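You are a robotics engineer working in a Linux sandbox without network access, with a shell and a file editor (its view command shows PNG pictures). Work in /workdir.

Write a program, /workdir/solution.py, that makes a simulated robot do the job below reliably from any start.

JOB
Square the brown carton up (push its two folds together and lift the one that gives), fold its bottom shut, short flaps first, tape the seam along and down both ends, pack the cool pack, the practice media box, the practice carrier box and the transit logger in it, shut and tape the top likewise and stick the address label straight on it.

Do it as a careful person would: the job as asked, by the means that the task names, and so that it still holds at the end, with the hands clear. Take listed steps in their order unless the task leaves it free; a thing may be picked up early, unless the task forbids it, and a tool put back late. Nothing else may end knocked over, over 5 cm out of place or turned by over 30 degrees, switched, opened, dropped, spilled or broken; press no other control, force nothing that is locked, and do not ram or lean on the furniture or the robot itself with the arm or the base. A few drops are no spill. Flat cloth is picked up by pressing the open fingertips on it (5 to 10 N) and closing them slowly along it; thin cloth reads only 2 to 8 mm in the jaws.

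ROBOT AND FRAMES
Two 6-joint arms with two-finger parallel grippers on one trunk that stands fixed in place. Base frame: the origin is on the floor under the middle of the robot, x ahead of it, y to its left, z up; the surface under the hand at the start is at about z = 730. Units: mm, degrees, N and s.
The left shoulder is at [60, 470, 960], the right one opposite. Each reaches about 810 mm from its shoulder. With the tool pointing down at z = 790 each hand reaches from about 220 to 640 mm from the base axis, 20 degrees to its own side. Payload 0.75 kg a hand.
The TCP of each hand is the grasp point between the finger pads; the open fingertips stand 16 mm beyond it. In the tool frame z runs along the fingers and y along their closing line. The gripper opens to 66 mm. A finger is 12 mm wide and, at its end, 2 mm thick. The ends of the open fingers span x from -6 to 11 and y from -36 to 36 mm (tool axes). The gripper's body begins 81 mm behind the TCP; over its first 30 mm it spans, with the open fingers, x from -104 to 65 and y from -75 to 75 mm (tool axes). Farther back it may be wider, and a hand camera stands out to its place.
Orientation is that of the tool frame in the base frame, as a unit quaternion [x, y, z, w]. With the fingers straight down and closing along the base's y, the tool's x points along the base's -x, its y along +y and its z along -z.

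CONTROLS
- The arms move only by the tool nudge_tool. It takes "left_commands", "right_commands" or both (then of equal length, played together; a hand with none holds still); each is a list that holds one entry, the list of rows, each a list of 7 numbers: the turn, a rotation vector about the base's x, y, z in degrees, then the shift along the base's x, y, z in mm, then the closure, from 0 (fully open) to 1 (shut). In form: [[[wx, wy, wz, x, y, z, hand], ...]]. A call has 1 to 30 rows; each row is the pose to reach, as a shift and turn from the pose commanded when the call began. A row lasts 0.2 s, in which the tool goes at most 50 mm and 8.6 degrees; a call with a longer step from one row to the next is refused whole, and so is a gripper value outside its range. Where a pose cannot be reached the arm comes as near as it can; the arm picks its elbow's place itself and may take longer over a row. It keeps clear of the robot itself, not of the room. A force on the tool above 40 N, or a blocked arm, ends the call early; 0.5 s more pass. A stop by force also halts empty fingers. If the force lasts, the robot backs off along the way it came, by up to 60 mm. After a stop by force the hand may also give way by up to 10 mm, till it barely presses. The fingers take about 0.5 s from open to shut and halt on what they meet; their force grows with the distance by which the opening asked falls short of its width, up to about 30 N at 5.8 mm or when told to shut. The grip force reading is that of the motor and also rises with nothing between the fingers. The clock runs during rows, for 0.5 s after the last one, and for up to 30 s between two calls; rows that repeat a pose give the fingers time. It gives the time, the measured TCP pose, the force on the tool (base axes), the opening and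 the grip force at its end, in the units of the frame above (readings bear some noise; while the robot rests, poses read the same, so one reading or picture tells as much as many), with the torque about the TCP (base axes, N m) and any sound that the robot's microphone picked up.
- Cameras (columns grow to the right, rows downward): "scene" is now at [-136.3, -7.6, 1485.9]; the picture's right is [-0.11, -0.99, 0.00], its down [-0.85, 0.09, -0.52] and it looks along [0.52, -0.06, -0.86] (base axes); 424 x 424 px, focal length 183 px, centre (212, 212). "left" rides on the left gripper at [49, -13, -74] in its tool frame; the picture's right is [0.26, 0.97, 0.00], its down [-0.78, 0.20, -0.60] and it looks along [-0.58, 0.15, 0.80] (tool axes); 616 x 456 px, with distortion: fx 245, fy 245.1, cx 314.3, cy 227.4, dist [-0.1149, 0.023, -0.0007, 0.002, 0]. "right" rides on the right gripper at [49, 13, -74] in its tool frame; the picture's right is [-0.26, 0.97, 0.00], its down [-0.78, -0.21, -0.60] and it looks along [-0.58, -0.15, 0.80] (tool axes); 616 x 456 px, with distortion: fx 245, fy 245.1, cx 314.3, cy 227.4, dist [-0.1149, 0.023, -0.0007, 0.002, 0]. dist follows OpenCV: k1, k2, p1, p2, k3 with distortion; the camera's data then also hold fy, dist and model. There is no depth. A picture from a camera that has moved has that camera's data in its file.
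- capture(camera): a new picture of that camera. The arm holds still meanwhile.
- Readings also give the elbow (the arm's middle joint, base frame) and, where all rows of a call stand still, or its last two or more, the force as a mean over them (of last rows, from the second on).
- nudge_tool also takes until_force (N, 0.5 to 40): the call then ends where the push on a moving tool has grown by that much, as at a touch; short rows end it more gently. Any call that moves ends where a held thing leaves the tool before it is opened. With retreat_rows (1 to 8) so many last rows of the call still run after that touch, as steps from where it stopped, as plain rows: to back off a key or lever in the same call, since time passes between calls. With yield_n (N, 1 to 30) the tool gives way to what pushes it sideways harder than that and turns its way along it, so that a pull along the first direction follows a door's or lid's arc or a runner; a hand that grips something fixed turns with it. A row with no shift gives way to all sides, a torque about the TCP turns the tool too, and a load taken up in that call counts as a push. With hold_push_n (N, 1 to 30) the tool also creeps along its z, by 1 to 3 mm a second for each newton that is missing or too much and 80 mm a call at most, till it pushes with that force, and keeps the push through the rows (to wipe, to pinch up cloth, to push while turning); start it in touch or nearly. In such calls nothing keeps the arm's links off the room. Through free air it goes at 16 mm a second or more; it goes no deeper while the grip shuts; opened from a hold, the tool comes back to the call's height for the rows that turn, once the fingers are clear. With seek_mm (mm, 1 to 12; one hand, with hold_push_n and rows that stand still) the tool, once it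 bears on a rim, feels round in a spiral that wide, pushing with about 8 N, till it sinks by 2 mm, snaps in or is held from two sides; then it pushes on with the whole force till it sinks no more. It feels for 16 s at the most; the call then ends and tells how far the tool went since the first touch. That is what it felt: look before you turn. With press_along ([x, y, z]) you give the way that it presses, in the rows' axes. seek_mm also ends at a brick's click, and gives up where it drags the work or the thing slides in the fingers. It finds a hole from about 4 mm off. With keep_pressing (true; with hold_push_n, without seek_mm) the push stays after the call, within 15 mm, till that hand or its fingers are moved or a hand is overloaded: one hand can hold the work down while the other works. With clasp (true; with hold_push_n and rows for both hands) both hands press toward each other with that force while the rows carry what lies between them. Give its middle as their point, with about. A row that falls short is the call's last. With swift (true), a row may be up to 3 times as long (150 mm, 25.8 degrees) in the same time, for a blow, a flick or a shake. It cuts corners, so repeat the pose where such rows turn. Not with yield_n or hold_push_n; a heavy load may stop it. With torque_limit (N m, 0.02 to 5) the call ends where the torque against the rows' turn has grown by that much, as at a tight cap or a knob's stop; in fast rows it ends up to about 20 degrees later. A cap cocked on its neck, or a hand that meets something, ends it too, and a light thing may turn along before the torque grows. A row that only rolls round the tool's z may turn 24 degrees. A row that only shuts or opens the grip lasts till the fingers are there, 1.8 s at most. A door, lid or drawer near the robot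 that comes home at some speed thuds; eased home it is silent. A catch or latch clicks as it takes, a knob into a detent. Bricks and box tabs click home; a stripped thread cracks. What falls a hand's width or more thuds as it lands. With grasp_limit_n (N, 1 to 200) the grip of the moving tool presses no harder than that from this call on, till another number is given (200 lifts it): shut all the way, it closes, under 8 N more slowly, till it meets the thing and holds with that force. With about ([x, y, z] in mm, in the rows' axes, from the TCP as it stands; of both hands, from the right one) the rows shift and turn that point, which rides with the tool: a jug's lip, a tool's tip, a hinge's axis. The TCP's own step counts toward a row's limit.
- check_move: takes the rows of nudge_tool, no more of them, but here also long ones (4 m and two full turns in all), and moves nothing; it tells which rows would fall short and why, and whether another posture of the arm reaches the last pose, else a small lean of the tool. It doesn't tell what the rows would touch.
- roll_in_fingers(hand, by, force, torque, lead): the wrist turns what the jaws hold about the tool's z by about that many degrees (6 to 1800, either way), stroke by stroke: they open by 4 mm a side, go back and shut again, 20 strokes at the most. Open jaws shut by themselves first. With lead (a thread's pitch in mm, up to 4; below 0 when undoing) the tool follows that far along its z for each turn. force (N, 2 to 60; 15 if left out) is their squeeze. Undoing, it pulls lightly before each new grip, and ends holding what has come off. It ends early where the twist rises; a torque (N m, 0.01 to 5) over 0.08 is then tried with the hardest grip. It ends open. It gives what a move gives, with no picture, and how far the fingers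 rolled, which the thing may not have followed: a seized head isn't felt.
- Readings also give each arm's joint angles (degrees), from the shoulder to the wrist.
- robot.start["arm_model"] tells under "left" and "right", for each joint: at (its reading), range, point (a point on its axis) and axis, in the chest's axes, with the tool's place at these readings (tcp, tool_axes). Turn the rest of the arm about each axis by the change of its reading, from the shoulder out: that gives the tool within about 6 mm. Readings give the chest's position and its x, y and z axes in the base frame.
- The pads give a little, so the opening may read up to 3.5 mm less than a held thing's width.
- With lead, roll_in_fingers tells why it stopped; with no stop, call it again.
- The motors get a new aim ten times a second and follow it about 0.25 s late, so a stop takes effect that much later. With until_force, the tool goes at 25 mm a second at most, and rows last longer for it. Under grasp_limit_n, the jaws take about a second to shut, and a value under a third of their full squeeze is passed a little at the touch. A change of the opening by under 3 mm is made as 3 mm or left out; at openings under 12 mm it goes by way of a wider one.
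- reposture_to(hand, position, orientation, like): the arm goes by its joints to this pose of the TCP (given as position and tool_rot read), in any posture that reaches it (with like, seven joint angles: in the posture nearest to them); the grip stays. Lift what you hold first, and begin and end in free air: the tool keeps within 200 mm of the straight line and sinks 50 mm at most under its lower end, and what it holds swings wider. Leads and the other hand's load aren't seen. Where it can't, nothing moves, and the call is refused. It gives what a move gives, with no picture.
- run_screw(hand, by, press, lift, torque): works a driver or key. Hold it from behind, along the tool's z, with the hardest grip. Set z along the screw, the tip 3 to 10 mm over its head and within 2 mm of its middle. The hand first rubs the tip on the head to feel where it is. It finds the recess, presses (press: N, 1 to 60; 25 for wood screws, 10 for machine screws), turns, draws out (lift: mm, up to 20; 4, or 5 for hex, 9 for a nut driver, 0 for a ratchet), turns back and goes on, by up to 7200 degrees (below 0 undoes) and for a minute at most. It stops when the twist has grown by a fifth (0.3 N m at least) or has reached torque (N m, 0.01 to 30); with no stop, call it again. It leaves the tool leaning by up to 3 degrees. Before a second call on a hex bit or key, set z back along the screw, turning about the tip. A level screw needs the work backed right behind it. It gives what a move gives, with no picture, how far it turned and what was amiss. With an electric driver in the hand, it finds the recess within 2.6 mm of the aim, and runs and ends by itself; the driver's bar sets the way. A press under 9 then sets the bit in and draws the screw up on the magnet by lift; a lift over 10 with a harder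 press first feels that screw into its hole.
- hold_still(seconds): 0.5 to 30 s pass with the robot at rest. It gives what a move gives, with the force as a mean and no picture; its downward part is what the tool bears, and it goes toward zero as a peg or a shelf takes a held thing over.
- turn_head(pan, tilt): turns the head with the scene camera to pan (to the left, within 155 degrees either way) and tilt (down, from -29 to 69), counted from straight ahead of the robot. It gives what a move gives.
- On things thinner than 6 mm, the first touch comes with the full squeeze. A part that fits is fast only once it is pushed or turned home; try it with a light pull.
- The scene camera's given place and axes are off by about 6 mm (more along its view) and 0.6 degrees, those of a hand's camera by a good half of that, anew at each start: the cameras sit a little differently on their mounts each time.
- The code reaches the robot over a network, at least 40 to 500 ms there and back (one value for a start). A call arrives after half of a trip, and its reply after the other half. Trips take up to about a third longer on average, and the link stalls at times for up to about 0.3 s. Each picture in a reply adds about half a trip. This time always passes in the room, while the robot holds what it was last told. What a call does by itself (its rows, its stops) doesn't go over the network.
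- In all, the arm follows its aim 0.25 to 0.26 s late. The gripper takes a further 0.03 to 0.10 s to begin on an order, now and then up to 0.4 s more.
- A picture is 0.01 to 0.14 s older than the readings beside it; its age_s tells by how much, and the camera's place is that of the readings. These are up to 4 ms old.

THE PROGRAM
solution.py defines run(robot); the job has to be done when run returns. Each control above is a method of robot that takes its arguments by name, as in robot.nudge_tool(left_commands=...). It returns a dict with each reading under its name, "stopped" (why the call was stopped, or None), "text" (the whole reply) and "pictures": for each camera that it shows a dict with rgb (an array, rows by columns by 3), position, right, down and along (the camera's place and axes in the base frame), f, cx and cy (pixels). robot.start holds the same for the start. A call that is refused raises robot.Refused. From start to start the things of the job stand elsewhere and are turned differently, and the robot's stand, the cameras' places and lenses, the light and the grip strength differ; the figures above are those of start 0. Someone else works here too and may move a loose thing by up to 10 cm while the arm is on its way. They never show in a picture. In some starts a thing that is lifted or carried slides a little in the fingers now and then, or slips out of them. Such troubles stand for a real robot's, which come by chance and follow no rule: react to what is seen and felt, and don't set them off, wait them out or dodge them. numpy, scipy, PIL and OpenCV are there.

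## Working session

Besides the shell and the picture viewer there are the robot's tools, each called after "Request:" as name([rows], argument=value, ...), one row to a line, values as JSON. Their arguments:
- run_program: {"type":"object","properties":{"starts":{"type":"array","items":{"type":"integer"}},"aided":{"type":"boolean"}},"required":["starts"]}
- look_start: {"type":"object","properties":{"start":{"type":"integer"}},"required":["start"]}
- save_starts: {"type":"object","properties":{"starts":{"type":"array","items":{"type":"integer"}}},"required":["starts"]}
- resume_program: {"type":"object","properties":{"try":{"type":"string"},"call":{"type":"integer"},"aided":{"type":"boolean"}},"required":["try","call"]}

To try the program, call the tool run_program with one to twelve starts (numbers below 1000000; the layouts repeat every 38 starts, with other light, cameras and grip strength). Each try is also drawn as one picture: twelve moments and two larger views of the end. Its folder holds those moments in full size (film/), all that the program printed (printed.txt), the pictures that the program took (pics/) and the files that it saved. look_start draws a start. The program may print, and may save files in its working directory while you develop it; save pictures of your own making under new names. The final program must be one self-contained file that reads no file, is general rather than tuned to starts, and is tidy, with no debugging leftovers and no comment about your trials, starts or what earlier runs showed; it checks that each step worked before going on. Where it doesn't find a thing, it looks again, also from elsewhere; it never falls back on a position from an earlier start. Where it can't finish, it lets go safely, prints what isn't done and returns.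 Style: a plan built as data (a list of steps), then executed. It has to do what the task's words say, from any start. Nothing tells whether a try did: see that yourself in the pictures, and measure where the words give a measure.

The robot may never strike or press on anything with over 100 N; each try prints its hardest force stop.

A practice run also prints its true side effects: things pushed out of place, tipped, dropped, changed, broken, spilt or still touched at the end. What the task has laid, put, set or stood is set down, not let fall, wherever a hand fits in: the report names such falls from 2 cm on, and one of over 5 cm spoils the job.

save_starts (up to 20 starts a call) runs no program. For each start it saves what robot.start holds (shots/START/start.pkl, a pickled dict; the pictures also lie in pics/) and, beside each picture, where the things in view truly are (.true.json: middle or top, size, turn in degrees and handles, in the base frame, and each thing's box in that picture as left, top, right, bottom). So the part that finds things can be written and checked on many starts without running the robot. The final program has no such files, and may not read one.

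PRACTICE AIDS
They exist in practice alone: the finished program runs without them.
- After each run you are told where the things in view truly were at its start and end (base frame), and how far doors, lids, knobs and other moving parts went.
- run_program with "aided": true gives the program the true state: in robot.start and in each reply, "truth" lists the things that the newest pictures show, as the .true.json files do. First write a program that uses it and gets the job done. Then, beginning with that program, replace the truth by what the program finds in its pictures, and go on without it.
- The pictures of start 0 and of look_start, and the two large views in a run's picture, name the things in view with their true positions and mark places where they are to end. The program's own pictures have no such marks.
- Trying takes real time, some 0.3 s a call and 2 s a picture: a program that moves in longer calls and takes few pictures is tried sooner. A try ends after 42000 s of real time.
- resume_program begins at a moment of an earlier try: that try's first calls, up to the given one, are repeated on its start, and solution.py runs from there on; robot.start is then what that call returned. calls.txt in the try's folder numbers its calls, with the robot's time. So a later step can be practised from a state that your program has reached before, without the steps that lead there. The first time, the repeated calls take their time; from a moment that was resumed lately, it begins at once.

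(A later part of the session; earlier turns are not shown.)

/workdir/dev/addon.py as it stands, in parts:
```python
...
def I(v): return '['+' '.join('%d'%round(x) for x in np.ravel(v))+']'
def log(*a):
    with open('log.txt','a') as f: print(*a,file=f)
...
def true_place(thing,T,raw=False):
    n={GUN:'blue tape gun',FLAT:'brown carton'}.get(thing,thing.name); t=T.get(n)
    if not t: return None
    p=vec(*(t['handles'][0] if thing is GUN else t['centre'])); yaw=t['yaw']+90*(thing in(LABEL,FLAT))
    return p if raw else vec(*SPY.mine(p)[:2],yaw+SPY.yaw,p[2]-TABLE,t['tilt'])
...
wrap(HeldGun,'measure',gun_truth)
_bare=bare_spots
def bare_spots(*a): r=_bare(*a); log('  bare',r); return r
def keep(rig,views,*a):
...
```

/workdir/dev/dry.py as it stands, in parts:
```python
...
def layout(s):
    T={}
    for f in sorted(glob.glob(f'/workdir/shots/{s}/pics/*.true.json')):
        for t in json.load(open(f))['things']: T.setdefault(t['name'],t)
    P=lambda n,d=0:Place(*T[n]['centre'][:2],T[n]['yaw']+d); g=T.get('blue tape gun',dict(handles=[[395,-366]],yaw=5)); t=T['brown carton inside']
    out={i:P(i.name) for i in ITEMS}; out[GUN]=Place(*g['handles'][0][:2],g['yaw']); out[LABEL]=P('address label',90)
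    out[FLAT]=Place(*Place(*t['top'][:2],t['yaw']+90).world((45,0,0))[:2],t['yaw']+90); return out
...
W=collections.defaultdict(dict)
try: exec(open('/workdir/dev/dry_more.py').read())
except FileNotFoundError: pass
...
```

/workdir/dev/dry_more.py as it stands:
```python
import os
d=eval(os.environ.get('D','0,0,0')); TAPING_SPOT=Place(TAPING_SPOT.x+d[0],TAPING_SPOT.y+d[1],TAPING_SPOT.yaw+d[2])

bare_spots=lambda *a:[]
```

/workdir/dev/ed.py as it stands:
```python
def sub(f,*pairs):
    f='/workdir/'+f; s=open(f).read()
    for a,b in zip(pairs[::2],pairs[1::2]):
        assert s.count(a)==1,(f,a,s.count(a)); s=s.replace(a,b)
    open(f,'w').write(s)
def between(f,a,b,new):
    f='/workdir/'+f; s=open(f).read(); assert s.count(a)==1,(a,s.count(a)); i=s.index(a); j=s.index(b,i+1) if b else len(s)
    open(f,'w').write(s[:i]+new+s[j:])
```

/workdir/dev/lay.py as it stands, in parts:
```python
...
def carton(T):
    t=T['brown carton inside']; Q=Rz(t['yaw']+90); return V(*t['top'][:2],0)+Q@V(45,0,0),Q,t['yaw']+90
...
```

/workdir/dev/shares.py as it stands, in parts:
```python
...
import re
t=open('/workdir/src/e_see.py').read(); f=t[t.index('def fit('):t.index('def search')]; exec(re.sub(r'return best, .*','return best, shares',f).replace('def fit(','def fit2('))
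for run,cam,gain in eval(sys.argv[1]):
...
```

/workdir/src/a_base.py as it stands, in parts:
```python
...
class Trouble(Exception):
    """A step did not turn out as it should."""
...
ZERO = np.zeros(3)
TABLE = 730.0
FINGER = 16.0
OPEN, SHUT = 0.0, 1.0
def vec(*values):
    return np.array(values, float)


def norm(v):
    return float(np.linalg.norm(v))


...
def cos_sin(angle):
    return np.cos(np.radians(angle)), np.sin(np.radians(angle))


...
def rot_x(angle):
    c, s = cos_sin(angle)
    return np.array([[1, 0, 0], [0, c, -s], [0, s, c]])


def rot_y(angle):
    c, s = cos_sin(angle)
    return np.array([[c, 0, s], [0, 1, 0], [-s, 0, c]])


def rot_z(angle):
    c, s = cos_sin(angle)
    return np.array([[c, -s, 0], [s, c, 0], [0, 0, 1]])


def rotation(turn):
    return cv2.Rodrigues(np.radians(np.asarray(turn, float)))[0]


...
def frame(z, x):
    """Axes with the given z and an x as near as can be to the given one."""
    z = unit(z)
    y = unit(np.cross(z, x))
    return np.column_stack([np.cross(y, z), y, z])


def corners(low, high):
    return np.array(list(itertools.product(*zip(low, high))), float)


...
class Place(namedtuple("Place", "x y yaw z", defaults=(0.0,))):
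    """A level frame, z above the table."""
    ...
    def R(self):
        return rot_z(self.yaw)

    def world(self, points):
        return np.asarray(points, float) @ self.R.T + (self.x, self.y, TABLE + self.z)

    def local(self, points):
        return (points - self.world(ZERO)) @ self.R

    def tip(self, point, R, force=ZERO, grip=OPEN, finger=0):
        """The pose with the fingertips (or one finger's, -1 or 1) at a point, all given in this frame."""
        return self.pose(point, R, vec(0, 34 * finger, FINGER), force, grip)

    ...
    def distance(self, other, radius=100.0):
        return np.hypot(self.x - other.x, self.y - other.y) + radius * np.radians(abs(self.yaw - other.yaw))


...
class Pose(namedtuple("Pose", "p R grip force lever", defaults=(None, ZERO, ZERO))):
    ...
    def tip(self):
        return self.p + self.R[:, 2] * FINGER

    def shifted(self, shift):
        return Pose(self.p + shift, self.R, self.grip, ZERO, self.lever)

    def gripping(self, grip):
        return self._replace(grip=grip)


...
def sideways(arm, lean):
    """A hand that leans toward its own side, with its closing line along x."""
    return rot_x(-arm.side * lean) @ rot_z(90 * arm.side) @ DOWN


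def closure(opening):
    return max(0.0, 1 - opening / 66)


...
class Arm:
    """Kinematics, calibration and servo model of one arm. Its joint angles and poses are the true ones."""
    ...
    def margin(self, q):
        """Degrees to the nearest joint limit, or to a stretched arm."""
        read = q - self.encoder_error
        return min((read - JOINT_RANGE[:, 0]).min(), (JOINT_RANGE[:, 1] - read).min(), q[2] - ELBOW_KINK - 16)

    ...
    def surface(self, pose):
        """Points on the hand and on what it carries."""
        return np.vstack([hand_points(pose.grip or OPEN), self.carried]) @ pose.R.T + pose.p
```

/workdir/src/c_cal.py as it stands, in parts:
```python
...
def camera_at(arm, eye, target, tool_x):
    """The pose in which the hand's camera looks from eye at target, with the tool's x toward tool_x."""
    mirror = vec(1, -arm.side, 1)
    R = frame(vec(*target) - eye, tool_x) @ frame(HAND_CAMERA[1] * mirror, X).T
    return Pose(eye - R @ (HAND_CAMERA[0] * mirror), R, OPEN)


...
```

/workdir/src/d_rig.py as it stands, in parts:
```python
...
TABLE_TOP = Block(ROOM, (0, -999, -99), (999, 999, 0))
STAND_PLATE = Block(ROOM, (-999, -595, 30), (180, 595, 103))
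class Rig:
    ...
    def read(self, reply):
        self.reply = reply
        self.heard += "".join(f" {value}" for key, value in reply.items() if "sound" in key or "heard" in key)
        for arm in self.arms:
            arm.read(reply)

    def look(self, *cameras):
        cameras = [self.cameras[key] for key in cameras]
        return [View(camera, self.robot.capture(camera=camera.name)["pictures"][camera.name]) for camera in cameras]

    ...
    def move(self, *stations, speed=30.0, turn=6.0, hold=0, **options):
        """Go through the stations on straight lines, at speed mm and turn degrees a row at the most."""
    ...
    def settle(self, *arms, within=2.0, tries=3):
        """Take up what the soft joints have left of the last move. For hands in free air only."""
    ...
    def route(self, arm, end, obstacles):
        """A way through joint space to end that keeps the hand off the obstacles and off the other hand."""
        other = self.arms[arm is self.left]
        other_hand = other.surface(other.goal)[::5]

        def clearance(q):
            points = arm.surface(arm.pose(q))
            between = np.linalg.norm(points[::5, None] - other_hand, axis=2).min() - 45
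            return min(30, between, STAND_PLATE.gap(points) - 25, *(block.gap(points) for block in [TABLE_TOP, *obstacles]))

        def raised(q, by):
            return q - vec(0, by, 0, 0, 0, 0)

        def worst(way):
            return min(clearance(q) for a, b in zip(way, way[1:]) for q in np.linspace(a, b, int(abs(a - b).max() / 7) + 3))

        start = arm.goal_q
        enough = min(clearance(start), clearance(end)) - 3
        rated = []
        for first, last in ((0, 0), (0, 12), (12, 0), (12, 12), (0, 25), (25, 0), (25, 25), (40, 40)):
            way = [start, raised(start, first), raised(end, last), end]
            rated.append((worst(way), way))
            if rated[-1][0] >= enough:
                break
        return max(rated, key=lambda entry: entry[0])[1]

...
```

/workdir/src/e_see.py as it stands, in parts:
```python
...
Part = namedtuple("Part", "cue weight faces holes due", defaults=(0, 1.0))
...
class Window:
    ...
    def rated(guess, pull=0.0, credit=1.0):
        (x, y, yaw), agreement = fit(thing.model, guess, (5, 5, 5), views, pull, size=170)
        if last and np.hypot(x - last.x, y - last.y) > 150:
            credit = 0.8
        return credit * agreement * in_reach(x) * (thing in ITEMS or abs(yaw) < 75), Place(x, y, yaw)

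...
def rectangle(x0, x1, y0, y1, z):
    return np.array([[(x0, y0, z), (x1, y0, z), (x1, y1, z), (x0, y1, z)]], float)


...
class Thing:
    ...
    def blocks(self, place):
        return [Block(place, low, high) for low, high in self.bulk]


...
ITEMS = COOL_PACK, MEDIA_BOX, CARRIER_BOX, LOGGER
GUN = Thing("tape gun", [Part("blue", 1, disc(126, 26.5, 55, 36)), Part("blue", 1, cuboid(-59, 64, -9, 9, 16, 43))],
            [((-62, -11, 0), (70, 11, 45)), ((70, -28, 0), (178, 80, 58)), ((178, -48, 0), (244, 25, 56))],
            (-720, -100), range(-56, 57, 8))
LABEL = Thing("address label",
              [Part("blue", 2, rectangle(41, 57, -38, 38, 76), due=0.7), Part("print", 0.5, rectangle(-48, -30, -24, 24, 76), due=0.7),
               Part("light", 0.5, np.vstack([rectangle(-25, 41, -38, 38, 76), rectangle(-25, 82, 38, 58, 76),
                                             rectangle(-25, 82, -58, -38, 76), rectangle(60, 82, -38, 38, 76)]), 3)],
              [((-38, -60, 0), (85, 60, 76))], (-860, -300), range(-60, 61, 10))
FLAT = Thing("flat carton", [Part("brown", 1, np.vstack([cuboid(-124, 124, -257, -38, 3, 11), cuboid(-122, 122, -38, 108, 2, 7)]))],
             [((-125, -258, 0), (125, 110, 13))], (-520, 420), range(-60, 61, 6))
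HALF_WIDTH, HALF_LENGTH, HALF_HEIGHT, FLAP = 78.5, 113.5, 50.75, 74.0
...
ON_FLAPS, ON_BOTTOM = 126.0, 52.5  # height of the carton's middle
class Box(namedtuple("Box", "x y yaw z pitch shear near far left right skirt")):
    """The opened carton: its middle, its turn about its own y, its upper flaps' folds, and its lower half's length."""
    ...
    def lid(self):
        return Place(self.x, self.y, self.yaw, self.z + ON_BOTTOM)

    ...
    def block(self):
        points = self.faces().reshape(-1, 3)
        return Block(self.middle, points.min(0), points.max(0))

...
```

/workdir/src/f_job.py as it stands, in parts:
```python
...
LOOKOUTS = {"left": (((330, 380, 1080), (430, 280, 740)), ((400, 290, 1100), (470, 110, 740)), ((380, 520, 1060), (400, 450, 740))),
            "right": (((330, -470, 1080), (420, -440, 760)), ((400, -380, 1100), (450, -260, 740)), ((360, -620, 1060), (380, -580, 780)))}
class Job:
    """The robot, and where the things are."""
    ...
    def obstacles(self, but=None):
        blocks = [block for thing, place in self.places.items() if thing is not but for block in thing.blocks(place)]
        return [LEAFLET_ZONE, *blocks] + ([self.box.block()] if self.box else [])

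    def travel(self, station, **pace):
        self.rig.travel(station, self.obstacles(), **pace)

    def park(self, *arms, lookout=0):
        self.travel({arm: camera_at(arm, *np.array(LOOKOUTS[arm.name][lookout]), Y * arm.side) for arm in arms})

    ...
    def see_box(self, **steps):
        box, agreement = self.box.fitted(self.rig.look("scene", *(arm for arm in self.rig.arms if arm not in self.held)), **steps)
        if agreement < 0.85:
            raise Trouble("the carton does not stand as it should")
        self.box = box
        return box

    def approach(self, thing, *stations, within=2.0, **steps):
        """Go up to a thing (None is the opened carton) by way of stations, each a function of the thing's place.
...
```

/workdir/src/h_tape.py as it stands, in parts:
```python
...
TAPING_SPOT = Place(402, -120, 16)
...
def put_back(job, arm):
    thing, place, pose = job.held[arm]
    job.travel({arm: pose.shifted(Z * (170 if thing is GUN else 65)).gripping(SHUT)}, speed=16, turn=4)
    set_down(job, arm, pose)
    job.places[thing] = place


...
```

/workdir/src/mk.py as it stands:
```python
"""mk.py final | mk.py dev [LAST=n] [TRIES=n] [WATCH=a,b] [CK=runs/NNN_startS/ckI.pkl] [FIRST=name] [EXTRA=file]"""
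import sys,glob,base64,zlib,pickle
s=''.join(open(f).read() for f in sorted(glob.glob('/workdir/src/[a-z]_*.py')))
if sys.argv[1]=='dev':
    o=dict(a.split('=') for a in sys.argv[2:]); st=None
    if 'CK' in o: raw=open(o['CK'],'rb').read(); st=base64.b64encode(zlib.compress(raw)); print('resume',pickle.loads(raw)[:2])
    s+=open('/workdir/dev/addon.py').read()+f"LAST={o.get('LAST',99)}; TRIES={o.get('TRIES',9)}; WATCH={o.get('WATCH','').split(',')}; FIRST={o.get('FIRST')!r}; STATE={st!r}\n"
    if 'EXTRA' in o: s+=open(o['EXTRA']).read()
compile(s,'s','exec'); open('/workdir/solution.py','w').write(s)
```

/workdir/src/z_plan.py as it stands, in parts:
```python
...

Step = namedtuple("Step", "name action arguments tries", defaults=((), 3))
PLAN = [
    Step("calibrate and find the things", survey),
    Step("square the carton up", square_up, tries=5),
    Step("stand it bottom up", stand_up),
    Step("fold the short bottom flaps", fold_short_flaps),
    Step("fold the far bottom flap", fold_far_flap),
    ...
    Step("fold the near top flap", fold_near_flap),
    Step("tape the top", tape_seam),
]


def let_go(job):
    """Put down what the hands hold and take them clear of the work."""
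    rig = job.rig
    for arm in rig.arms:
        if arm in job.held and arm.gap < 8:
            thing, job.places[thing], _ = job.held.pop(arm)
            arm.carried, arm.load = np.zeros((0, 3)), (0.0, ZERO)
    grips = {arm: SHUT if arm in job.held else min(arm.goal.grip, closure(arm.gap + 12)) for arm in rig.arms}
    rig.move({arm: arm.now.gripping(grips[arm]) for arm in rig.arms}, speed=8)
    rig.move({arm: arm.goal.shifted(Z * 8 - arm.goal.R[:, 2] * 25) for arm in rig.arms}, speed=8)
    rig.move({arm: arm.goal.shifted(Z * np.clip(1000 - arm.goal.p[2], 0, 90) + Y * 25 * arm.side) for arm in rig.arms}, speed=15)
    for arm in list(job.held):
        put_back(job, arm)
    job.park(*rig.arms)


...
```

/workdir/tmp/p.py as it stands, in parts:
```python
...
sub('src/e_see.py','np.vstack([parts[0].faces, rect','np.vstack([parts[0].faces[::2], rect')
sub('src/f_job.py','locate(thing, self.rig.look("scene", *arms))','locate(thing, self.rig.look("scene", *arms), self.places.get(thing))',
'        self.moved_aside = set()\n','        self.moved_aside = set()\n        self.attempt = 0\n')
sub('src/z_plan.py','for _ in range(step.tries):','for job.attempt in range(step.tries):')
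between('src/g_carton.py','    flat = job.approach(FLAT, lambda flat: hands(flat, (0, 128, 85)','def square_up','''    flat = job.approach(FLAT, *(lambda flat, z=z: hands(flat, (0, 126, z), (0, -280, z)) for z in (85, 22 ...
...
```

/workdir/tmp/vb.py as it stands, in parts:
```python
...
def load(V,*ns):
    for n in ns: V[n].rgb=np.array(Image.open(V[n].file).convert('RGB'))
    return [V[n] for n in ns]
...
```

View /workdir/tmp/m.png

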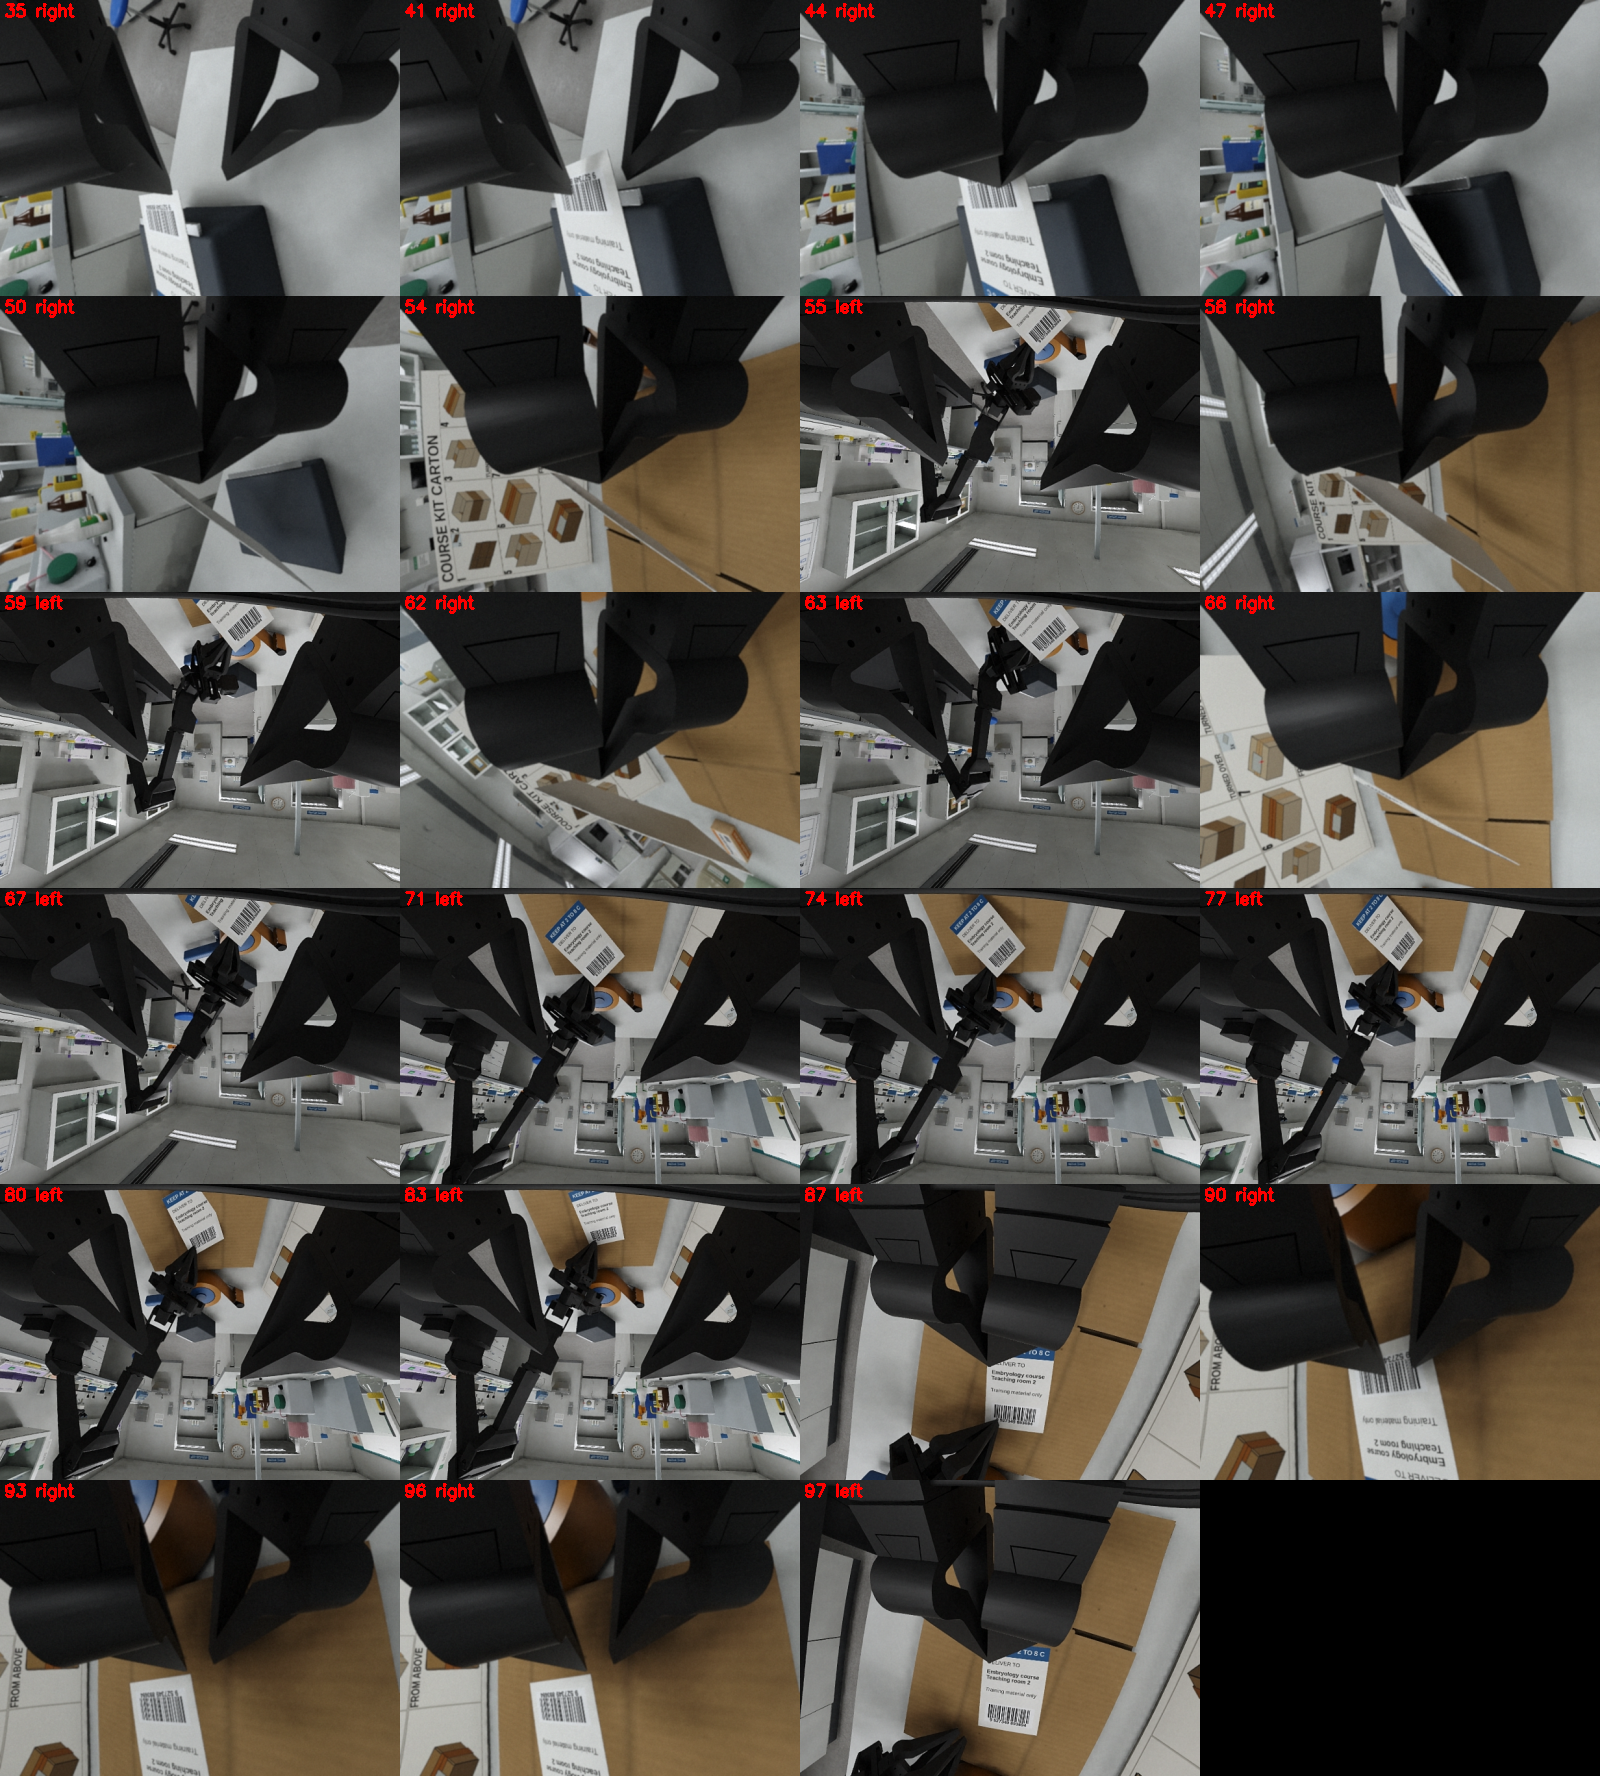

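```bash
cd /workdir
cat > src/i_label.py <<'EOF'


# ---------------------------------------------------------------- the label

LABEL_SPOT = vec(-25, 0, 0)  # on the carton's top
PINCH = vec(-47, 22, 0)  # where the fingertips hold the label
DROOP = 50  # by how much it then hangs down


def pinching(label, heading, pitch, back=0.0, up=0.0, grip=SHUT):
    """The right hand at the label's corner, one finger above it and one below."""
    ahead = rot_z(heading) @ X
    return label.tip(PINCH + Z * up - ahead * back, frame(rot_z(heading) @ rot_y(pitch) @ X, X), grip=grip)


def label_spot(box):
    return Place(*box.lid.world(LABEL_SPOT)[:2], box.yaw + 90, box.lid.z)


def pinch_angles(job, label):
    """The heading and pitch that leave the hand most room, both at the feeder and on the carton."""
    arm = job.rig.right

    def room(angles):
        poses = [pinching(place, *angles, back, up, 0.5) for place in (label, label_spot(job.box))
                 for back, up in ((0, 0), (45, 0), (0, 125))]
        points = np.vstack([arm.surface(pose) for pose in poses[:2]])
        reach = min(min(arm.margin(q), q[4] - 14) for q in map(arm.joints, poses)) - 3
        gap = min(STAND_PLATE.gap(points) - 28, *(block.gap(points) + 4 for block in job.obstacles()))
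        return min(3, reach, gap) - 0.02 * norm(vec(*angles) - (-58, 38))

    return max(itertools.product(range(-78, -27, 10), range(28, 59, 5)), key=room)


def see_label(job, place, droop):
    """How the label lies, or hangs from the fingers, relative to the place where it should be."""
    def model(x, y, yaw, droop, roll):
        def posed(faces):
            return place.world((faces * (1, 1, 0) - PINCH) @ (rot_z(yaw) @ rot_x(roll) @ rot_y(droop)).T + PINCH + (x, y, 0))

        top = job.box.lid.world(rectangle(-HALF_WIDTH, HALF_WIDTH, -HALF_LENGTH, HALF_LENGTH, 0))
        return [Part("brown", 1, np.vstack([top, posed(rectangle(-57, 57, -38, 38, 0))]), 1),
                LABEL.parts[0]._replace(faces=posed(LABEL.parts[0].faces))]

    values, views = (0, 0, 0, droop, 0), job.rig.look("scene", job.rig.left)
    for _ in range(2):
        values, agreement = fit(model, values, (8, 8, 5, droop / 8, droop / 12), views, pull=4)
    if agreement < 0.6:
        raise Trouble("the address label is not where it should be")
    return Place(*values[:3])


def take_label(job):
    rig, arm = job.rig, job.rig.right

    def above(place):
        label = raised(place, 76)
        return {arm: pinching(label, pinch_angles(job, label)[0], 70, -25, 115, OPEN)}

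    place = job.approach(LABEL, above)
    label = raised(place, 76)
    angles = pinch_angles(job, label)
    job.travel({arm: pinching(label, *angles, 45, 45, 0.5)})
    rig.move({arm: pinching(label, *angles, 40, 0, 0.5)}, speed=10)
    rig.settle(arm)
    rig.move({arm: pinching(label, *angles, 0, 0, 0.5)}, speed=5)
    rig.settle(arm)
    rig.move({arm: pinching(label, *angles, 0, 3)}, hold=5)
    rig.move({arm: pinching(label, *angles, 0, 40)}, {arm: pinching(label, *angles, 0, 125)}, speed=7)
    if fit(LABEL.model, place[:3], (3, 3, 3), rig.look("scene", arm), pull=40)[1] > LABEL.likeness:
        raise Trouble("the address label has stayed on its feeder")
    job.held[arm] = LABEL, place, angles
    hanging = (corners((-57, -38, 0), (57, 38, 0)) - PINCH) @ rot_y(DROOP).T @ label.R.T
    arm.carried = hanging @ arm.goal.R + Z * FINGER


def stick_label(job):
    """The right hand lays the label down, far edge first; the left one holds it there while the right one lets go."""
    rig, (left, right) = job.rig, job.rig.arms

    def laying(spot, droop, up=0.0, back=0.0, grip=SHUT):
        c, s = cos_sin(droop)
        pose = pinching(spot._replace(yaw=spot.yaw - askew), *angles, back, up + 104 * s, grip)
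        return {right: pose.shifted(spot.world(PINCH + X * 104 * (1 - c)) - spot._replace(yaw=spot.yaw - askew).world(PINCH))}

    def pressing(spot, x, z, force=0.0):
        return {left: spot.tip((x, 0, z), rot_z(-100) @ sideways(left, 40), -Z * force, SHUT)}

    if right not in job.held:
        take_label(job)
    angles, askew = job.held[right][2], 0.0
    for _ in range(3):
        spot = label_spot(job.see_box())
        job.travel({**laying(spot, DROOP, 30), **pressing(spot, 65, 60)}, speed=20, turn=4)
        if label_spot(job.see_box()).distance(spot) < 12:
            break
    rig.settle(right)
    askew = see_label(job, Place(*(right.now.tip - spot.R @ PINCH)[:2], spot.yaw, right.now.tip[2] - TABLE), DROOP).yaw
    rig.move(laying(spot, DROOP, 12), speed=6, turn=2)
    rig.move(*(laying(spot, droop, 6) for droop in range(DROOP, -1, -10)), speed=5)
    rig.move(pressing(spot, 15, 25), speed=15)
    rig.move(pressing(spot, 15, 0, 9), speed=5, hold=3)
    del job.held[right]
    right.carried = np.zeros((0, 3))
    rig.move(laying(spot, 0, 12, 0, 0.75), hold=2)
    rig.move(laying(spot, 0, 16, 45, 0.75), speed=4)
    rig.move({**laying(spot, 0, 90, 60, 0.75), **pressing(spot, 65, 60)}, speed=12)
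    job.park(right)
    see_label(job, label_spot(job.see_box()), 0)


def smooth_label(job):
    """Press the label on all over."""
    rig, arm = job.rig, job.rig.left

    def hand(label, x, z, force=0.0):
        return {arm: label.tip((x, 0, z), rot_z(-100) @ sideways(arm, 42), -Z * force, closure(44))}

    spot = label_spot(job.approach(None, lambda box: hand(label_spot(box), 65, 60)))
    off = see_label(job, spot, 0)
    label = Place(*spot.world(PINCH + (off.x, off.y, 0) - off.R @ PINCH)[:2], spot.yaw + off.yaw, spot.z)
    for x in (42, 14, -14, -42):
        rig.move(hand(label, x, 15), hand(label, x, -2, 8), speed=6, hold=2)
        rig.move(hand(label, x, 18), speed=10)
    rig.move(hand(spot, 65, 60), speed=15)
    if abs(see_label(job, label_spot(job.see_box()), 0).yaw) > 8:
        raise Trouble("the address label sits askew")
EOF
python3 - <<'EOF'
exec(open('/workdir/dev/ed.py').read())
sub('src/z_plan.py','''    Step("tape the top", tape_seam),
''','''    Step("tape the top", tape_seam),
    Step("stick the address label on", stick_label),
    Step("smooth the label down", smooth_label, tries=2),
    Step("take the hands clear", stand_back),
''','''        if arm in job.held and arm.gap < 8:''','''        if arm in job.held and job.held[arm][0] is not LABEL and arm.gap < 8:''',
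'''    for arm in list(job.held):
        put_back(job, arm)
''','''    for arm, (thing, *_) in list(job.held.items()):
        if thing is not LABEL:
            put_back(job, arm)
''','''Step = namedtuple(''','''def stand_back(job):
    job.park(*job.rig.arms)


Step = namedtuple(''')
sub('src/f_job.py','''        self.travel({arm: camera_at(arm, *np.array(LOOKOUTS[arm.name][lookout]), Y * arm.side) for arm in arms})''',
'''        poses = {arm: camera_at(arm, *np.array(LOOKOUTS[arm.name][lookout]), Y * arm.side) for arm in arms}
        self.travel({arm: pose.gripping(SHUT if arm in self.held else OPEN) for arm, pose in poses.items()})''')
open('/workdir/dev/dry_more.py','a').write('''
see_label=lambda *a:Place(0,0,0)
fit=lambda *a,**k:(None,0)
''')
EOF
time python3 dev/dry.py "[3,8,14]"
```

```text
3 865; 8 899; 14 871; 
turn_over:180 r tape 3:2 8:2 14:2 n3
turn_over:183 r tape 3:2 8:2 14:2 n3
spread_flaps:228 l box 3:7 8:7 14:7 n3
spread_flaps:228 r box 3:7 8:7 14:7 n3
inspect:200 l box 8:2 14:2 3:3 n3
inspect:200 r box 3:2 8:2 14:2 n3
set_down:178 l box 3:4 8:4 14:4 n3
set_down:181 l box 3:4 8:4 14:4 n3
slide_box:162 r tape 3:2 8:2 n2
slide_box:163 r tape 3:2 8:2 14:2 n3
take_label:66 r address 3:-2 8:-2 14:-1 n3
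take_label:68 r address 3:2 8:3 n2
stick_label:100 r margin 3:-4 n1
stick_label:100 r step 3:-358 n1
stick_label:107 r margin 3:-4 n1
stick_label:107 r step 3:-355 n1
smooth_label:123 l box 3:7 8:7 14:7 n3
real	0m40.565s
user	0m40.510s
sys	0m0.208s
```

```bash
cd /workdir && python3 - <<'EOF'
exec(open('/workdir/dev/ed.py').read())
sub('src/d_rig.py','''            return min(30, between, STAND_PLATE.gap(points) - 25, *(block.gap(points) for block in [TABLE_TOP, *obstacles]))
''','''            gaps = between, STAND_PLATE.gap(points) - 25, *(block.gap(points) for block in [TABLE_TOP, *obstacles])
            return np.minimum(gaps, 30)
''','''            return min(clearance(q) for a, b in zip(way, way[1:]) for q in np.linspace(a, b, int(abs(a - b).max() / 7) + 3))
''','''            return min((clearance(q) - enough).min()
                       for a, b in zip(way, way[1:]) for q in np.linspace(a, b, int(abs(a - b).max() / 7) + 3))
''','''enough = min(clearance(start), clearance(end)) - 3''','''enough = np.minimum(clearance(start), clearance(end)) - 3''',
'''if rated[-1][0] >= enough:''','''if rated[-1][0] >= 0:''')
sub('src/i_label.py','''rot_y(pitch) @ X, X), grip''','''rot_y(pitch) @ X, -X), grip''','PINCH = vec(-47, 22, 0)','PINCH = vec(-44, 23, 0)')
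open('/workdir/dev/dry_more.py','a').write('''
if os.environ.get('LAB'):
    def prep(job): job.box=Box(*TAPING_SPOT[:3],ON_BOTTOM,0,0,90,90,90,90,ON_BOTTOM); [job.places.pop(t) for t in (FLAT,*ITEMS)]; print(pinch_angles(job,raised(job.places[LABEL],76)),end='')
    PLAN[1:-3]=[Step('prep',prep)]
''')
EOF
sed -i 's/104/101/g' src/i_label.py; time LAB=1 python3 dev/dry.py "range(20)"
```

```text
(-78, 58)0 80; (-78, 28)1 82; (-48, 43)2 83; (-78, 28)3 82; (-78, 53)4 81; (-78, 58)5 80; (-78, 58)6 81; (-38, 58)7 81; (-78, 58)8 81; (-48, 43)9 84; (-78, 58)10 81; (-78, 28)11 82; (-78, 28)12 83; (-78, 58)13 81; (-38, 58)14 81; (-78, 28)15 82; (-78, 58)16 81; (-78, 28)17 83; (-48, 43)18 83; (-78, 48)19 81; 
take_label:64 r plate 0:13 5:19 6:24 10:24 n4
take_label:66 r plate 0:13 5:21 6:24 10:24 n4
take_label:66 r address 1:-2 3:-2 11:-2 12:-2 n20
take_label:68 r address 1:1 3:1 11:1 12:1 n15
smooth_label:123 l box 0:7 1:7 2:7 3:7 n20
stick_label:106 r plate 1:14 3:14 11:14 12:14 n6
stick_label:107 r plate 1:20 3:20 11:20 12:20 n6
stick_label:100 r margin 2:-5 9:-5 18:-5 n3
stick_label:100 r step 2:-357 9:-357 18:-357 n3
stick_label:107 r margin 2:-3 9:-3 18:-3 n3
stick_label:107 r step 2:-353 9:-353 18:-353 n3
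real	0m25.589s
user	0m25.599s
sys	0m0.152s
```

```bash
cd /workdir && cat > tmp/l1.py <<'EOF'
import sys; sys.argv=['','[]']; exec(open('/workdir/dev/dry.py').read())
arm=Arm('right'); print([tuple(int(v) for v in layout(s)[LABEL][:3]) for s in range(20)])
def P(label,hd,pit,flip,back,up,x=0): return label.tip(vec(-47 if flip>0 else -44,22,up)+X*x-rot_z(hd)@X*back,frame(rot_z(hd)@rot_y(pit)@X,X*flip),grip=.5)
for s in (0,8,3,14,7,'box'):
    L=layout(s) if s!='box' else None; label=raised(L[LABEL],76) if L else label_spot(Box(*TAPING_SPOT[:3],ON_BOTTOM,0,0,90,90,90,90,ON_BOTTOM)); print(s)
    for hd in (-75,-60,-45,-30):
        row=[]
        for flip in (1,-1):
            for pit in (30,45,60):
                ps=[P(label,hd,pit,flip,*a) for a in ((0,0),(45,0),(0,125,0 if L else 37))]; pts=np.vstack([arm.surface(p) for p in ps[:2]])
                row.append('%4d%4d%3d'%(min(min(arm.margin(q),q[4]-14) for q in map(arm.joints,ps)),STAND_PLATE.gap(pts),min(b.gap(pts) for t in (LABEL,GUN) for b in t.blocks(L[t])) if L else 0))
            row.append('|')
        print(hd,*row)
EOF
python3 tmp/l1.py; grep -h -A12 '"label feeder"' shots/3/pics/*.true.json | tr -d ' \n' | cut -c1-50; python3 - <<'EOF'
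import json,glob
for s in range(20):
    T={}
    for f in glob.glob(f'/workdir/shots/{s}/pics/*.true.json'):
        for t in json.load(open(f))['things']: T[t['name']]=t
    if 'label feeder' in T: print(s,{k:T['label feeder'][k] for k in('centre','size','yaw')},T['address label']['centre'])
EOF
```

```text
[(343, -519, 28), (384, -530, 7), (409, -614, -13), (375, -535, 0), (398, -625, 34), (340, -515, 19), (289, -543, -6), (382, -541, -1), (268, -507, -20), (419, -577, -24), (311, -577, 3), (375, -485, 0), (348, -574, -1), (325, -485, 0), (426, -641, 36), (375, -535, 0), (325, -585, 0), (357, -603, 3), (411, -482, -8), (340, -570, 2)]
0
-75   13 -32 -1   12 -14 -2   -2  16 -1 |   14 -32 -1   12 -14 -2   11  16  0 |
-60    4 -35  0    2 -16 -1    2  11 -1 |    4 -35  0    2 -16  0    2  12  0 |
-45   -3 -36  0   -5 -14  0   -7   9 -1 |   -3 -36  1   -4 -14  0   -7  11  0 |
-30   -1 -36  1   -2 -22  0   -3   6  0 |   -1 -36  2   -2 -15  1   -4   8  0 |
8
-75   31  -7 -1   33  15 -2   27  32 -1 |   31   0 -1   33   5 -2   28  25  0 |
-60   32 -19  0   26   2 -1   23  20 -1 |   32 -23  0   27  -3  0   23  19  0 |
-45   24 -33  0   20 -10  0   17   6 -1 |   24 -33  1   20 -10  0   18   5  0 |
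-30   17 -34  1   13 -22  0   12  -2  0 |   17 -34  2   13 -15  1   12  -1  0 |
3
-75   38   8 -1   35  21 -2   23  43 -1 |   38  50 -1   36  58 -2   27  68  0 |
-60   28 -12  0   27   2 -1   19  27 -1 |   29  19  0   28  31  0   19  48  0 |
-45   18 -27  0   17 -10  0   11  18 -1 |   18  -3  1   17  11  0   11  31  0 |
-30    7 -34  1    7 -22  0    2  11  0 |    7 -17  2    8  -1  1    2  20  0 |
14
-75    9  16 -1    0  36 -2   -7  61 -1 |   10  28 -1    0  38 -2   -6  63  0 |
-60    7  13  0   -3  19 -1   -9  49 -1 |    6  14  0   -3  22  0   -9  51  0 |
-45   20  11  0   12  14  0    1  44 -1 |   12  12  1   12  15  0    0  46  0 |
-30   30  17  1   22  36  0   11  52  0 |   -4  18  2    0  36  1   11  53  0 |
7
-75   39  17 -1   37  29 -2   22  48 -1 |   40  59 -1   37  68 -2   27  77  0 |
-60   29  -9  0   29   2 -1   20  28 -1 |   30  29  0   29  40  0   20  56  0 |
-45   19 -26  0   18 -10  0   11  18 -1 |   19   5  1   19  17  0   11  39  0 |
-30    8 -34  1    9 -22  0    1  11  0 |    8  -9  2    9   5  1    1  27  0 |
box
-75   10   7  0    3  36  0    0  64  0 |   11   6  0    3  35  0    0  63  0 |
-60   -2  25  0    0  50  0   -4  76  0 |   -2  25  0    0  50  0   -4  76  0 |
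-45    7  51  0    6  71  0    4  94  0 |    5  50  0    6  71  0    4  93  0 |
-30   24  84  0   17  98  0   14 116  0 |    8  83  0    4  98  0   14 116  0 |
```

```bash
cd /workdir && sed -i 's/for hd in (-75,-60,-45,-30)/for hd in (-110,-100,-90,-80)/; s/for pit in (30,45,60)/for pit in (50,57,64)/; s/^arm=Arm.*/arm=Arm("right"); LABEL.bulk=[((-34,-60,0),(85,60,74))]/; s/(0,8,3,14,7,/(0,8,6,4,14,18,/' tmp/l1.py && python3 tmp/l1.py
```

```text
0
-110   12  39 -1    2  43  1   -2  50  2 |   31  41 -1   31  45  2   26  52  4 |
-100   13  21 -1    3  27  2   -2  38  2 |   26  24  0   26  29  2   22  39  4 |
-90   13   5  0    2  15  1    0  29  1 |   22   8  0   22  16  3   17  30  4 |
-80   12  -3  1    0  11  2    2  25  2 |   16  -3  1   16  11  4   12  25  4 |
8
-110   33  41 -1   37  39  1   34  37  2 |   33  39 -1   37  38  2   35  38  4 |
-100   35  39 -1   36  38  2   32  36  2 |   35  39  0   36  38  2   33  36  4 |
-90   36  36  0   33  36  2   30  35  2 |   36  27  0   33  33  3   30  35  4 |
-80   33  27  1   30  34  2   27  33  2 |   33  16  1   30  25  4   28  33  4 |
6
-110   32  53 -1   26  55  1   19  53  2 |   37  44 -1   34  48  2   32  51  4 |
-100   33  44 -1   29  52  2   22  52  2 |   33  32  0   31  38  2   29  44  4 |
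-90   29  36  0   27  45  1   24  47  1 |   29  21  0   28  30  3   26  37  4 |
-80   24  27  1   23  34  2   23  40  2 |   25  13  1   24  23  4   23  32  4 |
4
-110    0  66 -1   10  75  1   -1  82  2 |   24  80 -1   19  84  2   16  89  4 |
-100    1  50 -1   12  60  2   -1  68  2 |   18  62  0   13  68  2   10  74  4 |
-90    5  37  0    6  47  2   -1  57  2 |   13  45  0    6  54  3    4  62  3 |
-80    9  28  1    0  39  2   -1  49  2 |    9  30  1    0  42  4   -1  51  4 |
14
-110    4  84 -1    3  92  1   -1  99  2 |   22 103 -1   18 107  2   16 111  4 |
-100    5  66 -1   10  76  2   -4  86  2 |   16  84  0   11  91  2   10  97  4 |
-90   10  53  0    4  65  1   -4  77  2 |   10  67  0    4  76  3    4  85  3 |
-80    5  49  1   -2  61  2   -2  71  2 |    5  52  1   -2  63  4   -1  74  4 |
18
-110   32 133 -1   29 132  1   25 129  2 |   31 161 -1   36 158  2   41 156  4 |
-100   35 117 -1   32 118  2   27 118  2 |   36 149  0   40 148  2   45 148  4 |
-90   38 102  0   34 105  2   29 107  2 |   40 138  0   44 139  3   42 140  3 |
-80   41  87  1   36  91  2   31  96  2 |   45 126  1   42 128  4   38 131  4 |
box
-110    3  32  0   -4  46  0   10  61  0 |   26  32  0   25  46  0   25  61  0 |
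-100    9  33  0   -2  47  0   11  62  0 |   18  32  0   17  46  0   19  61  0 |
-90   10  36  0    0  50  0   13  64  0 |   10  35  0   10  49  0   13  64  0 |
-80    1  41  0   -2  54  0    7  69  0 |    2  40  0    2  54  0    7  68  0 |
```

```bash
cd /workdir && python3 - <<'EOF'
exec(open('/workdir/dev/ed.py').read())
between('src/i_label.py','LABEL_SPOT =','def smooth_label','''LABEL_SPOT = vec(-25, 0, 0)  # on the carton's top
PINCH = vec(-46, 22, 0)  # where the fingertips hold the label
FEEDER_TOP = 76


def pinching(label, heading, back=0.0, up=0.0, grip=SHUT, pitch=55):
    """The right hand at the label's corner, one finger above it and one below."""
    return label.tip(PINCH + Z * up - rot_z(heading) @ X * back, frame(rot_z(heading) @ rot_y(pitch) @ X, -X), grip=grip)


def pressing(arm, label, x, z, force=0.0, grip=SHUT):
    return {arm: label.tip((x, 0, z), rot_z(-100) @ sideways(arm, 45), -Z * force, grip)}


def label_spot(box):
    return Place(*box.lid.world(LABEL_SPOT)[:2], box.yaw + 90, box.lid.z)


def see_label(job, guess, droop=0.0):
    """The label's place on the carton. With a droop, the fingers still hold its corner up."""
    def model(x, y, yaw, z, pitch, roll):
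        def posed(faces):
            return Place(x, y, yaw, z).world(faces * (1, 1, 0) @ rotation((roll, pitch, 0)).T)

        top = job.box.lid.world(rectangle(-HALF_WIDTH, HALF_WIDTH, -HALF_LENGTH, HALF_LENGTH, 0))
        return [Part("brown", 1, np.vstack([top, posed(rectangle(-57, 57, -38, 38, 0))]), 1),
                stripe._replace(faces=posed(stripe.faces))]

    stripe, views = LABEL.parts[0], job.rig.look("scene", job.rig.left)
    values = (*raised(guess, droop), droop, droop / 2)
    for _ in range(2):
        values, agreement = fit(model, values, (8, 8, 5, *[droop / 3] * 3), views, pull=4)
    if agreement < 0.6:
        raise Trouble("the address label is not on the carton")
    return guess._replace(x=values[0], y=values[1], yaw=values[2])


def take_label(job):
    rig, arm = job.rig, job.rig.right

    def heading(place):
        def room(angle):
            points = arm.surface(pinching(raised(place, FEEDER_TOP), angle, 40))
            return min(STAND_PLATE.gap(points), 32)

        return max((-90, -100, -110, -120), key=room)

    def hand(place, back, up, grip=closure(31), pitch=55):
        return {arm: pinching(raised(place, FEEDER_TOP), heading(place), back, up, grip, pitch)}

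    place = job.approach(LABEL, lambda place: hand(place, -10, 115, OPEN, 62))
    rig.move(hand(place, 38, 45), hand(place, 38, 0), speed=14)
    rig.settle(arm)
    rig.move(hand(place, 0, 0), speed=5)
    rig.settle(arm)
    rig.move(hand(place, 0, 3, SHUT), hold=5)
    rig.move(hand(place, 0, 125, SHUT), speed=7)
    if fit(LABEL.model, place[:3], (3, 3, 3), rig.look("scene", arm), pull=40)[1] > LABEL.likeness:
        raise Trouble("the address label has stayed on its feeder")
    job.held[arm] = LABEL, place, heading(place)
    arm.carried = corners((0, -55, -80), (85, 25, 0)) @ place.R.T @ arm.goal.R + Z * FINGER


def stick_label(job):
    """The right hand lays the label down; the left one holds it there while the right one lets go."""
    rig, (left, right) = job.rig, job.rig.arms

    def laying(up, back=0.0, grip=SHUT):
        return {right: pinching(aim, heading, back, up, grip)}

    if right not in job.held:
        take_label(job)
    heading = job.held[right][2]
    for _ in range(3):
        aim = spot = label_spot(job.see_box())
        job.travel({**laying(115), **pressing(left, spot, 75, 70)}, speed=20, turn=4)
        if label_spot(job.see_box()).distance(spot) < 12:
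            break
    rig.move(laying(24), speed=6)
    rig.settle(right)
    seen = see_label(job, spot, droop=12)
    aim = spot._replace(yaw=2 * spot.yaw - seen.yaw)
    rig.move(laying(24), laying(6), speed=4, turn=2)
    rig.move(pressing(left, spot, 15, 25), speed=15)
    rig.move(pressing(left, spot, 15, 0, 9), speed=5, hold=3)
    del job.held[right]
    right.carried = np.zeros((0, 3))
    rig.move(laying(12, 0, 0.75), hold=2)
    rig.move(laying(16, 45, 0.75), speed=4)
    rig.move({**laying(90, 60, 0.75), **pressing(left, spot, 75, 70)}, speed=12)
    job.park(right)
    see_label(job, label_spot(job.see_box()))


''')
between('src/i_label.py','def smooth_label',None,'''def smooth_label(job):
    """Press the label on all over."""
    rig, arm = job.rig, job.rig.left

    def hand(label, x, z, force=0.0):
        return pressing(arm, label, x, z, force, closure(44))

    label = see_label(job, label_spot(job.approach(None, lambda box: hand(label_spot(box), 75, 70))))
    for x in (42, 14, -14, -42):
        rig.move(hand(label, x, 15), hand(label, x, -2, 8), speed=7, hold=2)
        rig.move(hand(label, x, 18), speed=10)
    rig.move(hand(label, 75, 70), speed=15)
    spot = label_spot(job.see_box())
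    if abs(see_label(job, spot).yaw - spot.yaw) > 8:
        raise Trouble("the address label sits askew")
''')
sub('dev/dry_more.py','see_label=lambda *a:Place(0,0,0)','see_label=lambda j,g,**k:g','; print(pinch_angles(job,raised(job.places[LABEL],76)),end=\'\')','')
sub('src/e_see.py','[((-38, -60, 0), (85, 60, 76))]','[((-34, -60, 0), (85, 60, 75))]')
sub('dev/addon.py','_bare=bare_spots\n','''_lab=see_label
def see_label(job,g,**k):
    try: r=_lab(job,g,**k); log('  label',I(g.local(r.world(ZERO))),'%.1f'%(r.yaw-g.yaw)); return r
    finally: t=true_place(LABEL,SPY.T); t is None or log('   true',I(g.local(vec(*t[:2],t[3]+TABLE))),'%.1f'%(t[2]-g.yaw),t[4])
_bare=bare_spots
''')
open('/workdir/dev/x_label.py','w').write('''def fake(job):
    job.box=Box(*job.places[FLAT].world((45,-140,0))[:2],16,12-ON_BOTTOM,0,0,90,90,90,90,ON_BOTTOM); Job.see_box=lambda s,**k:s.box
    job.box=job.box._replace(x=max(job.box.x,440))
PLAN[1:-3]=[Step('fake',fake)]
''')
EOF
LAB=1 python3 dev/dry.py "range(20)"; python3 - <<'EOF'
import sys; sys.argv=['','[]']; exec(open('/workdir/dev/dry.py').read())
print([(s,*(int(v) for v in layout(s)[FLAT].world((45,-140,0))[:2]),int(layout(s)[FLAT].yaw)) for s in range(20)])
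EOF
python3 src/mk.py dev TRIES=1 EXTRA=dev/x_label.py WATCH=take_label,stick_label
```

```text
0 78; 1 78; 2 79; 3 78; 4 78; 5 78; 6 79; 7 79; 8 79; 9 79; 10 78; 11 78; 12 79; 13 78; 14 78; 15 78; 16 78; 17 78; 18 79; 19 78; 
take_label:58 r address 0:-2 5:1 6:1 10:1 n20
stick_label:88 l hands 0:20 n1
stick_label:89 l hands 0:12 5:26 6:26 10:26 n4
stick_label:92 r hands 0:19 n1
stick_label:93 r hands 0:21 5:27 6:27 10:27 n4
smooth_label:108 l box 0:2 1:2 2:2 3:2 n20
smooth_label:109 l box 0:6 1:6 2:6 3:6 n20

[(0, 456, -110, -32), (1, 426, -117, 16), (2, 541, -230, 13), (3, 465, -155, 0), (4, 460, -173, 25), (5, 344, -118, -38), (6, 444, -160, 20), (7, 460, -160, 19), (8, 357, -98, 9), (9, 403, -174, -30), (10, 404, -178, -22), (11, 498, -103, -10), (12, 522, -129, 11), (13, 415, -105, 0), (14, 517, -218, 4), (15, 477, -157, -15), (16, 415, -205, 0), (17, 455, -204, 9), (18, 464, -68, -9), (19, 450, -170, -2)]
```

```bash
cd /workdir && python3 - <<'EOF'
exec(open('/workdir/dev/ed.py').read())
sub('src/i_label.py','''def pressing(arm, label, x, z, force=0.0, grip=SHUT):
    return {arm: label.tip((x, 0, z), rot_z(-100) @ sideways(arm, 45), -Z * force, grip)}''','''def pressing(arm, label, x=75, z=70, force=0.0, grip=SHUT, lean=55):
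    return {arm: label.tip((x, 0, z), rot_z(-115) @ sideways(arm, lean), -Z * force, grip)}''',
'''**pressing(left, spot, 75, 70)}, speed=20''','''**pressing(left, spot)}, speed=20''','''**pressing(left, spot, 75, 70)}, speed=12''','''**pressing(left, spot)}, speed=12''',
'spot, 15, 25)','spot, 25, 25)','spot, 15, 0, 9)','spot, 25, 0, 9)','closure(44))','closure(44), 32)',
'lambda box: hand(label_spot(box), 75, 70)','lambda box: pressing(arm, label_spot(box))','rig.move(hand(label, 75, 70)','rig.move(pressing(arm, label)','(-90, -100, -110, -120)','(-85, -95, -105, -115)')
EOF
LAB=1 python3 dev/dry.py "range(20)";python3 src/mk.py dev TRIES=1 EXTRA=dev/x_label.py WATCH=take_label,stick_label
```

```text
0 77; 1 77; 2 78; 3 77; 4 77; 5 77; 6 78; 7 78; 8 78; 9 78; 10 77; 11 77; 12 78; 13 77; 14 77; 15 77; 16 77; 17 77; 18 78; 19 77; 
take_label:58 r address 0:0 5:2 6:2 10:2 n20
smooth_label:108 l margin 0:-7 1:-7 2:-7 3:-7 n20
smooth_label:109 l margin 0:-7 1:-7 2:-7 3:-7 n20
smooth_label:110 l margin 0:-7 1:-7 2:-7 3:-7 n20
```

```bash
cd /workdir && python3 - <<'EOF'
exec(open('/workdir/dev/ed.py').read())
sub('src/i_label.py','''def pressing(arm, label, x=75, z=70, force=0.0, grip=SHUT, lean=55):
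    return {arm: label.tip((x, 0, z), rot_z(-115) @ sideways(arm, lean), -Z * force, grip)}''','''def pressing(arm, label, x=75, z=70, force=0.0):
    return {arm: label.tip((x, 0, z), rot_z(-115) @ sideways(arm, 55), -Z * force, SHUT)}''',
'return pressing(arm, label, x, z, force, closure(44), 32)','return {arm: label.tip((x, 0, z), rot_z(-110) @ sideways(arm, 40), -Z * force, closure(44))}')
EOF
LAB=1 python3 dev/dry.py "[0,3]";python3 src/mk.py dev TRIES=1 EXTRA=dev/x_label.py WATCH=take_label,stick_label
```

```text
0 77; 3 77; 
take_label:58 r address 0:0 3:3 n2
smooth_label:108 l margin 0:-7 3:-7 n2
smooth_label:109 l margin 0:-7 3:-7 n2
```

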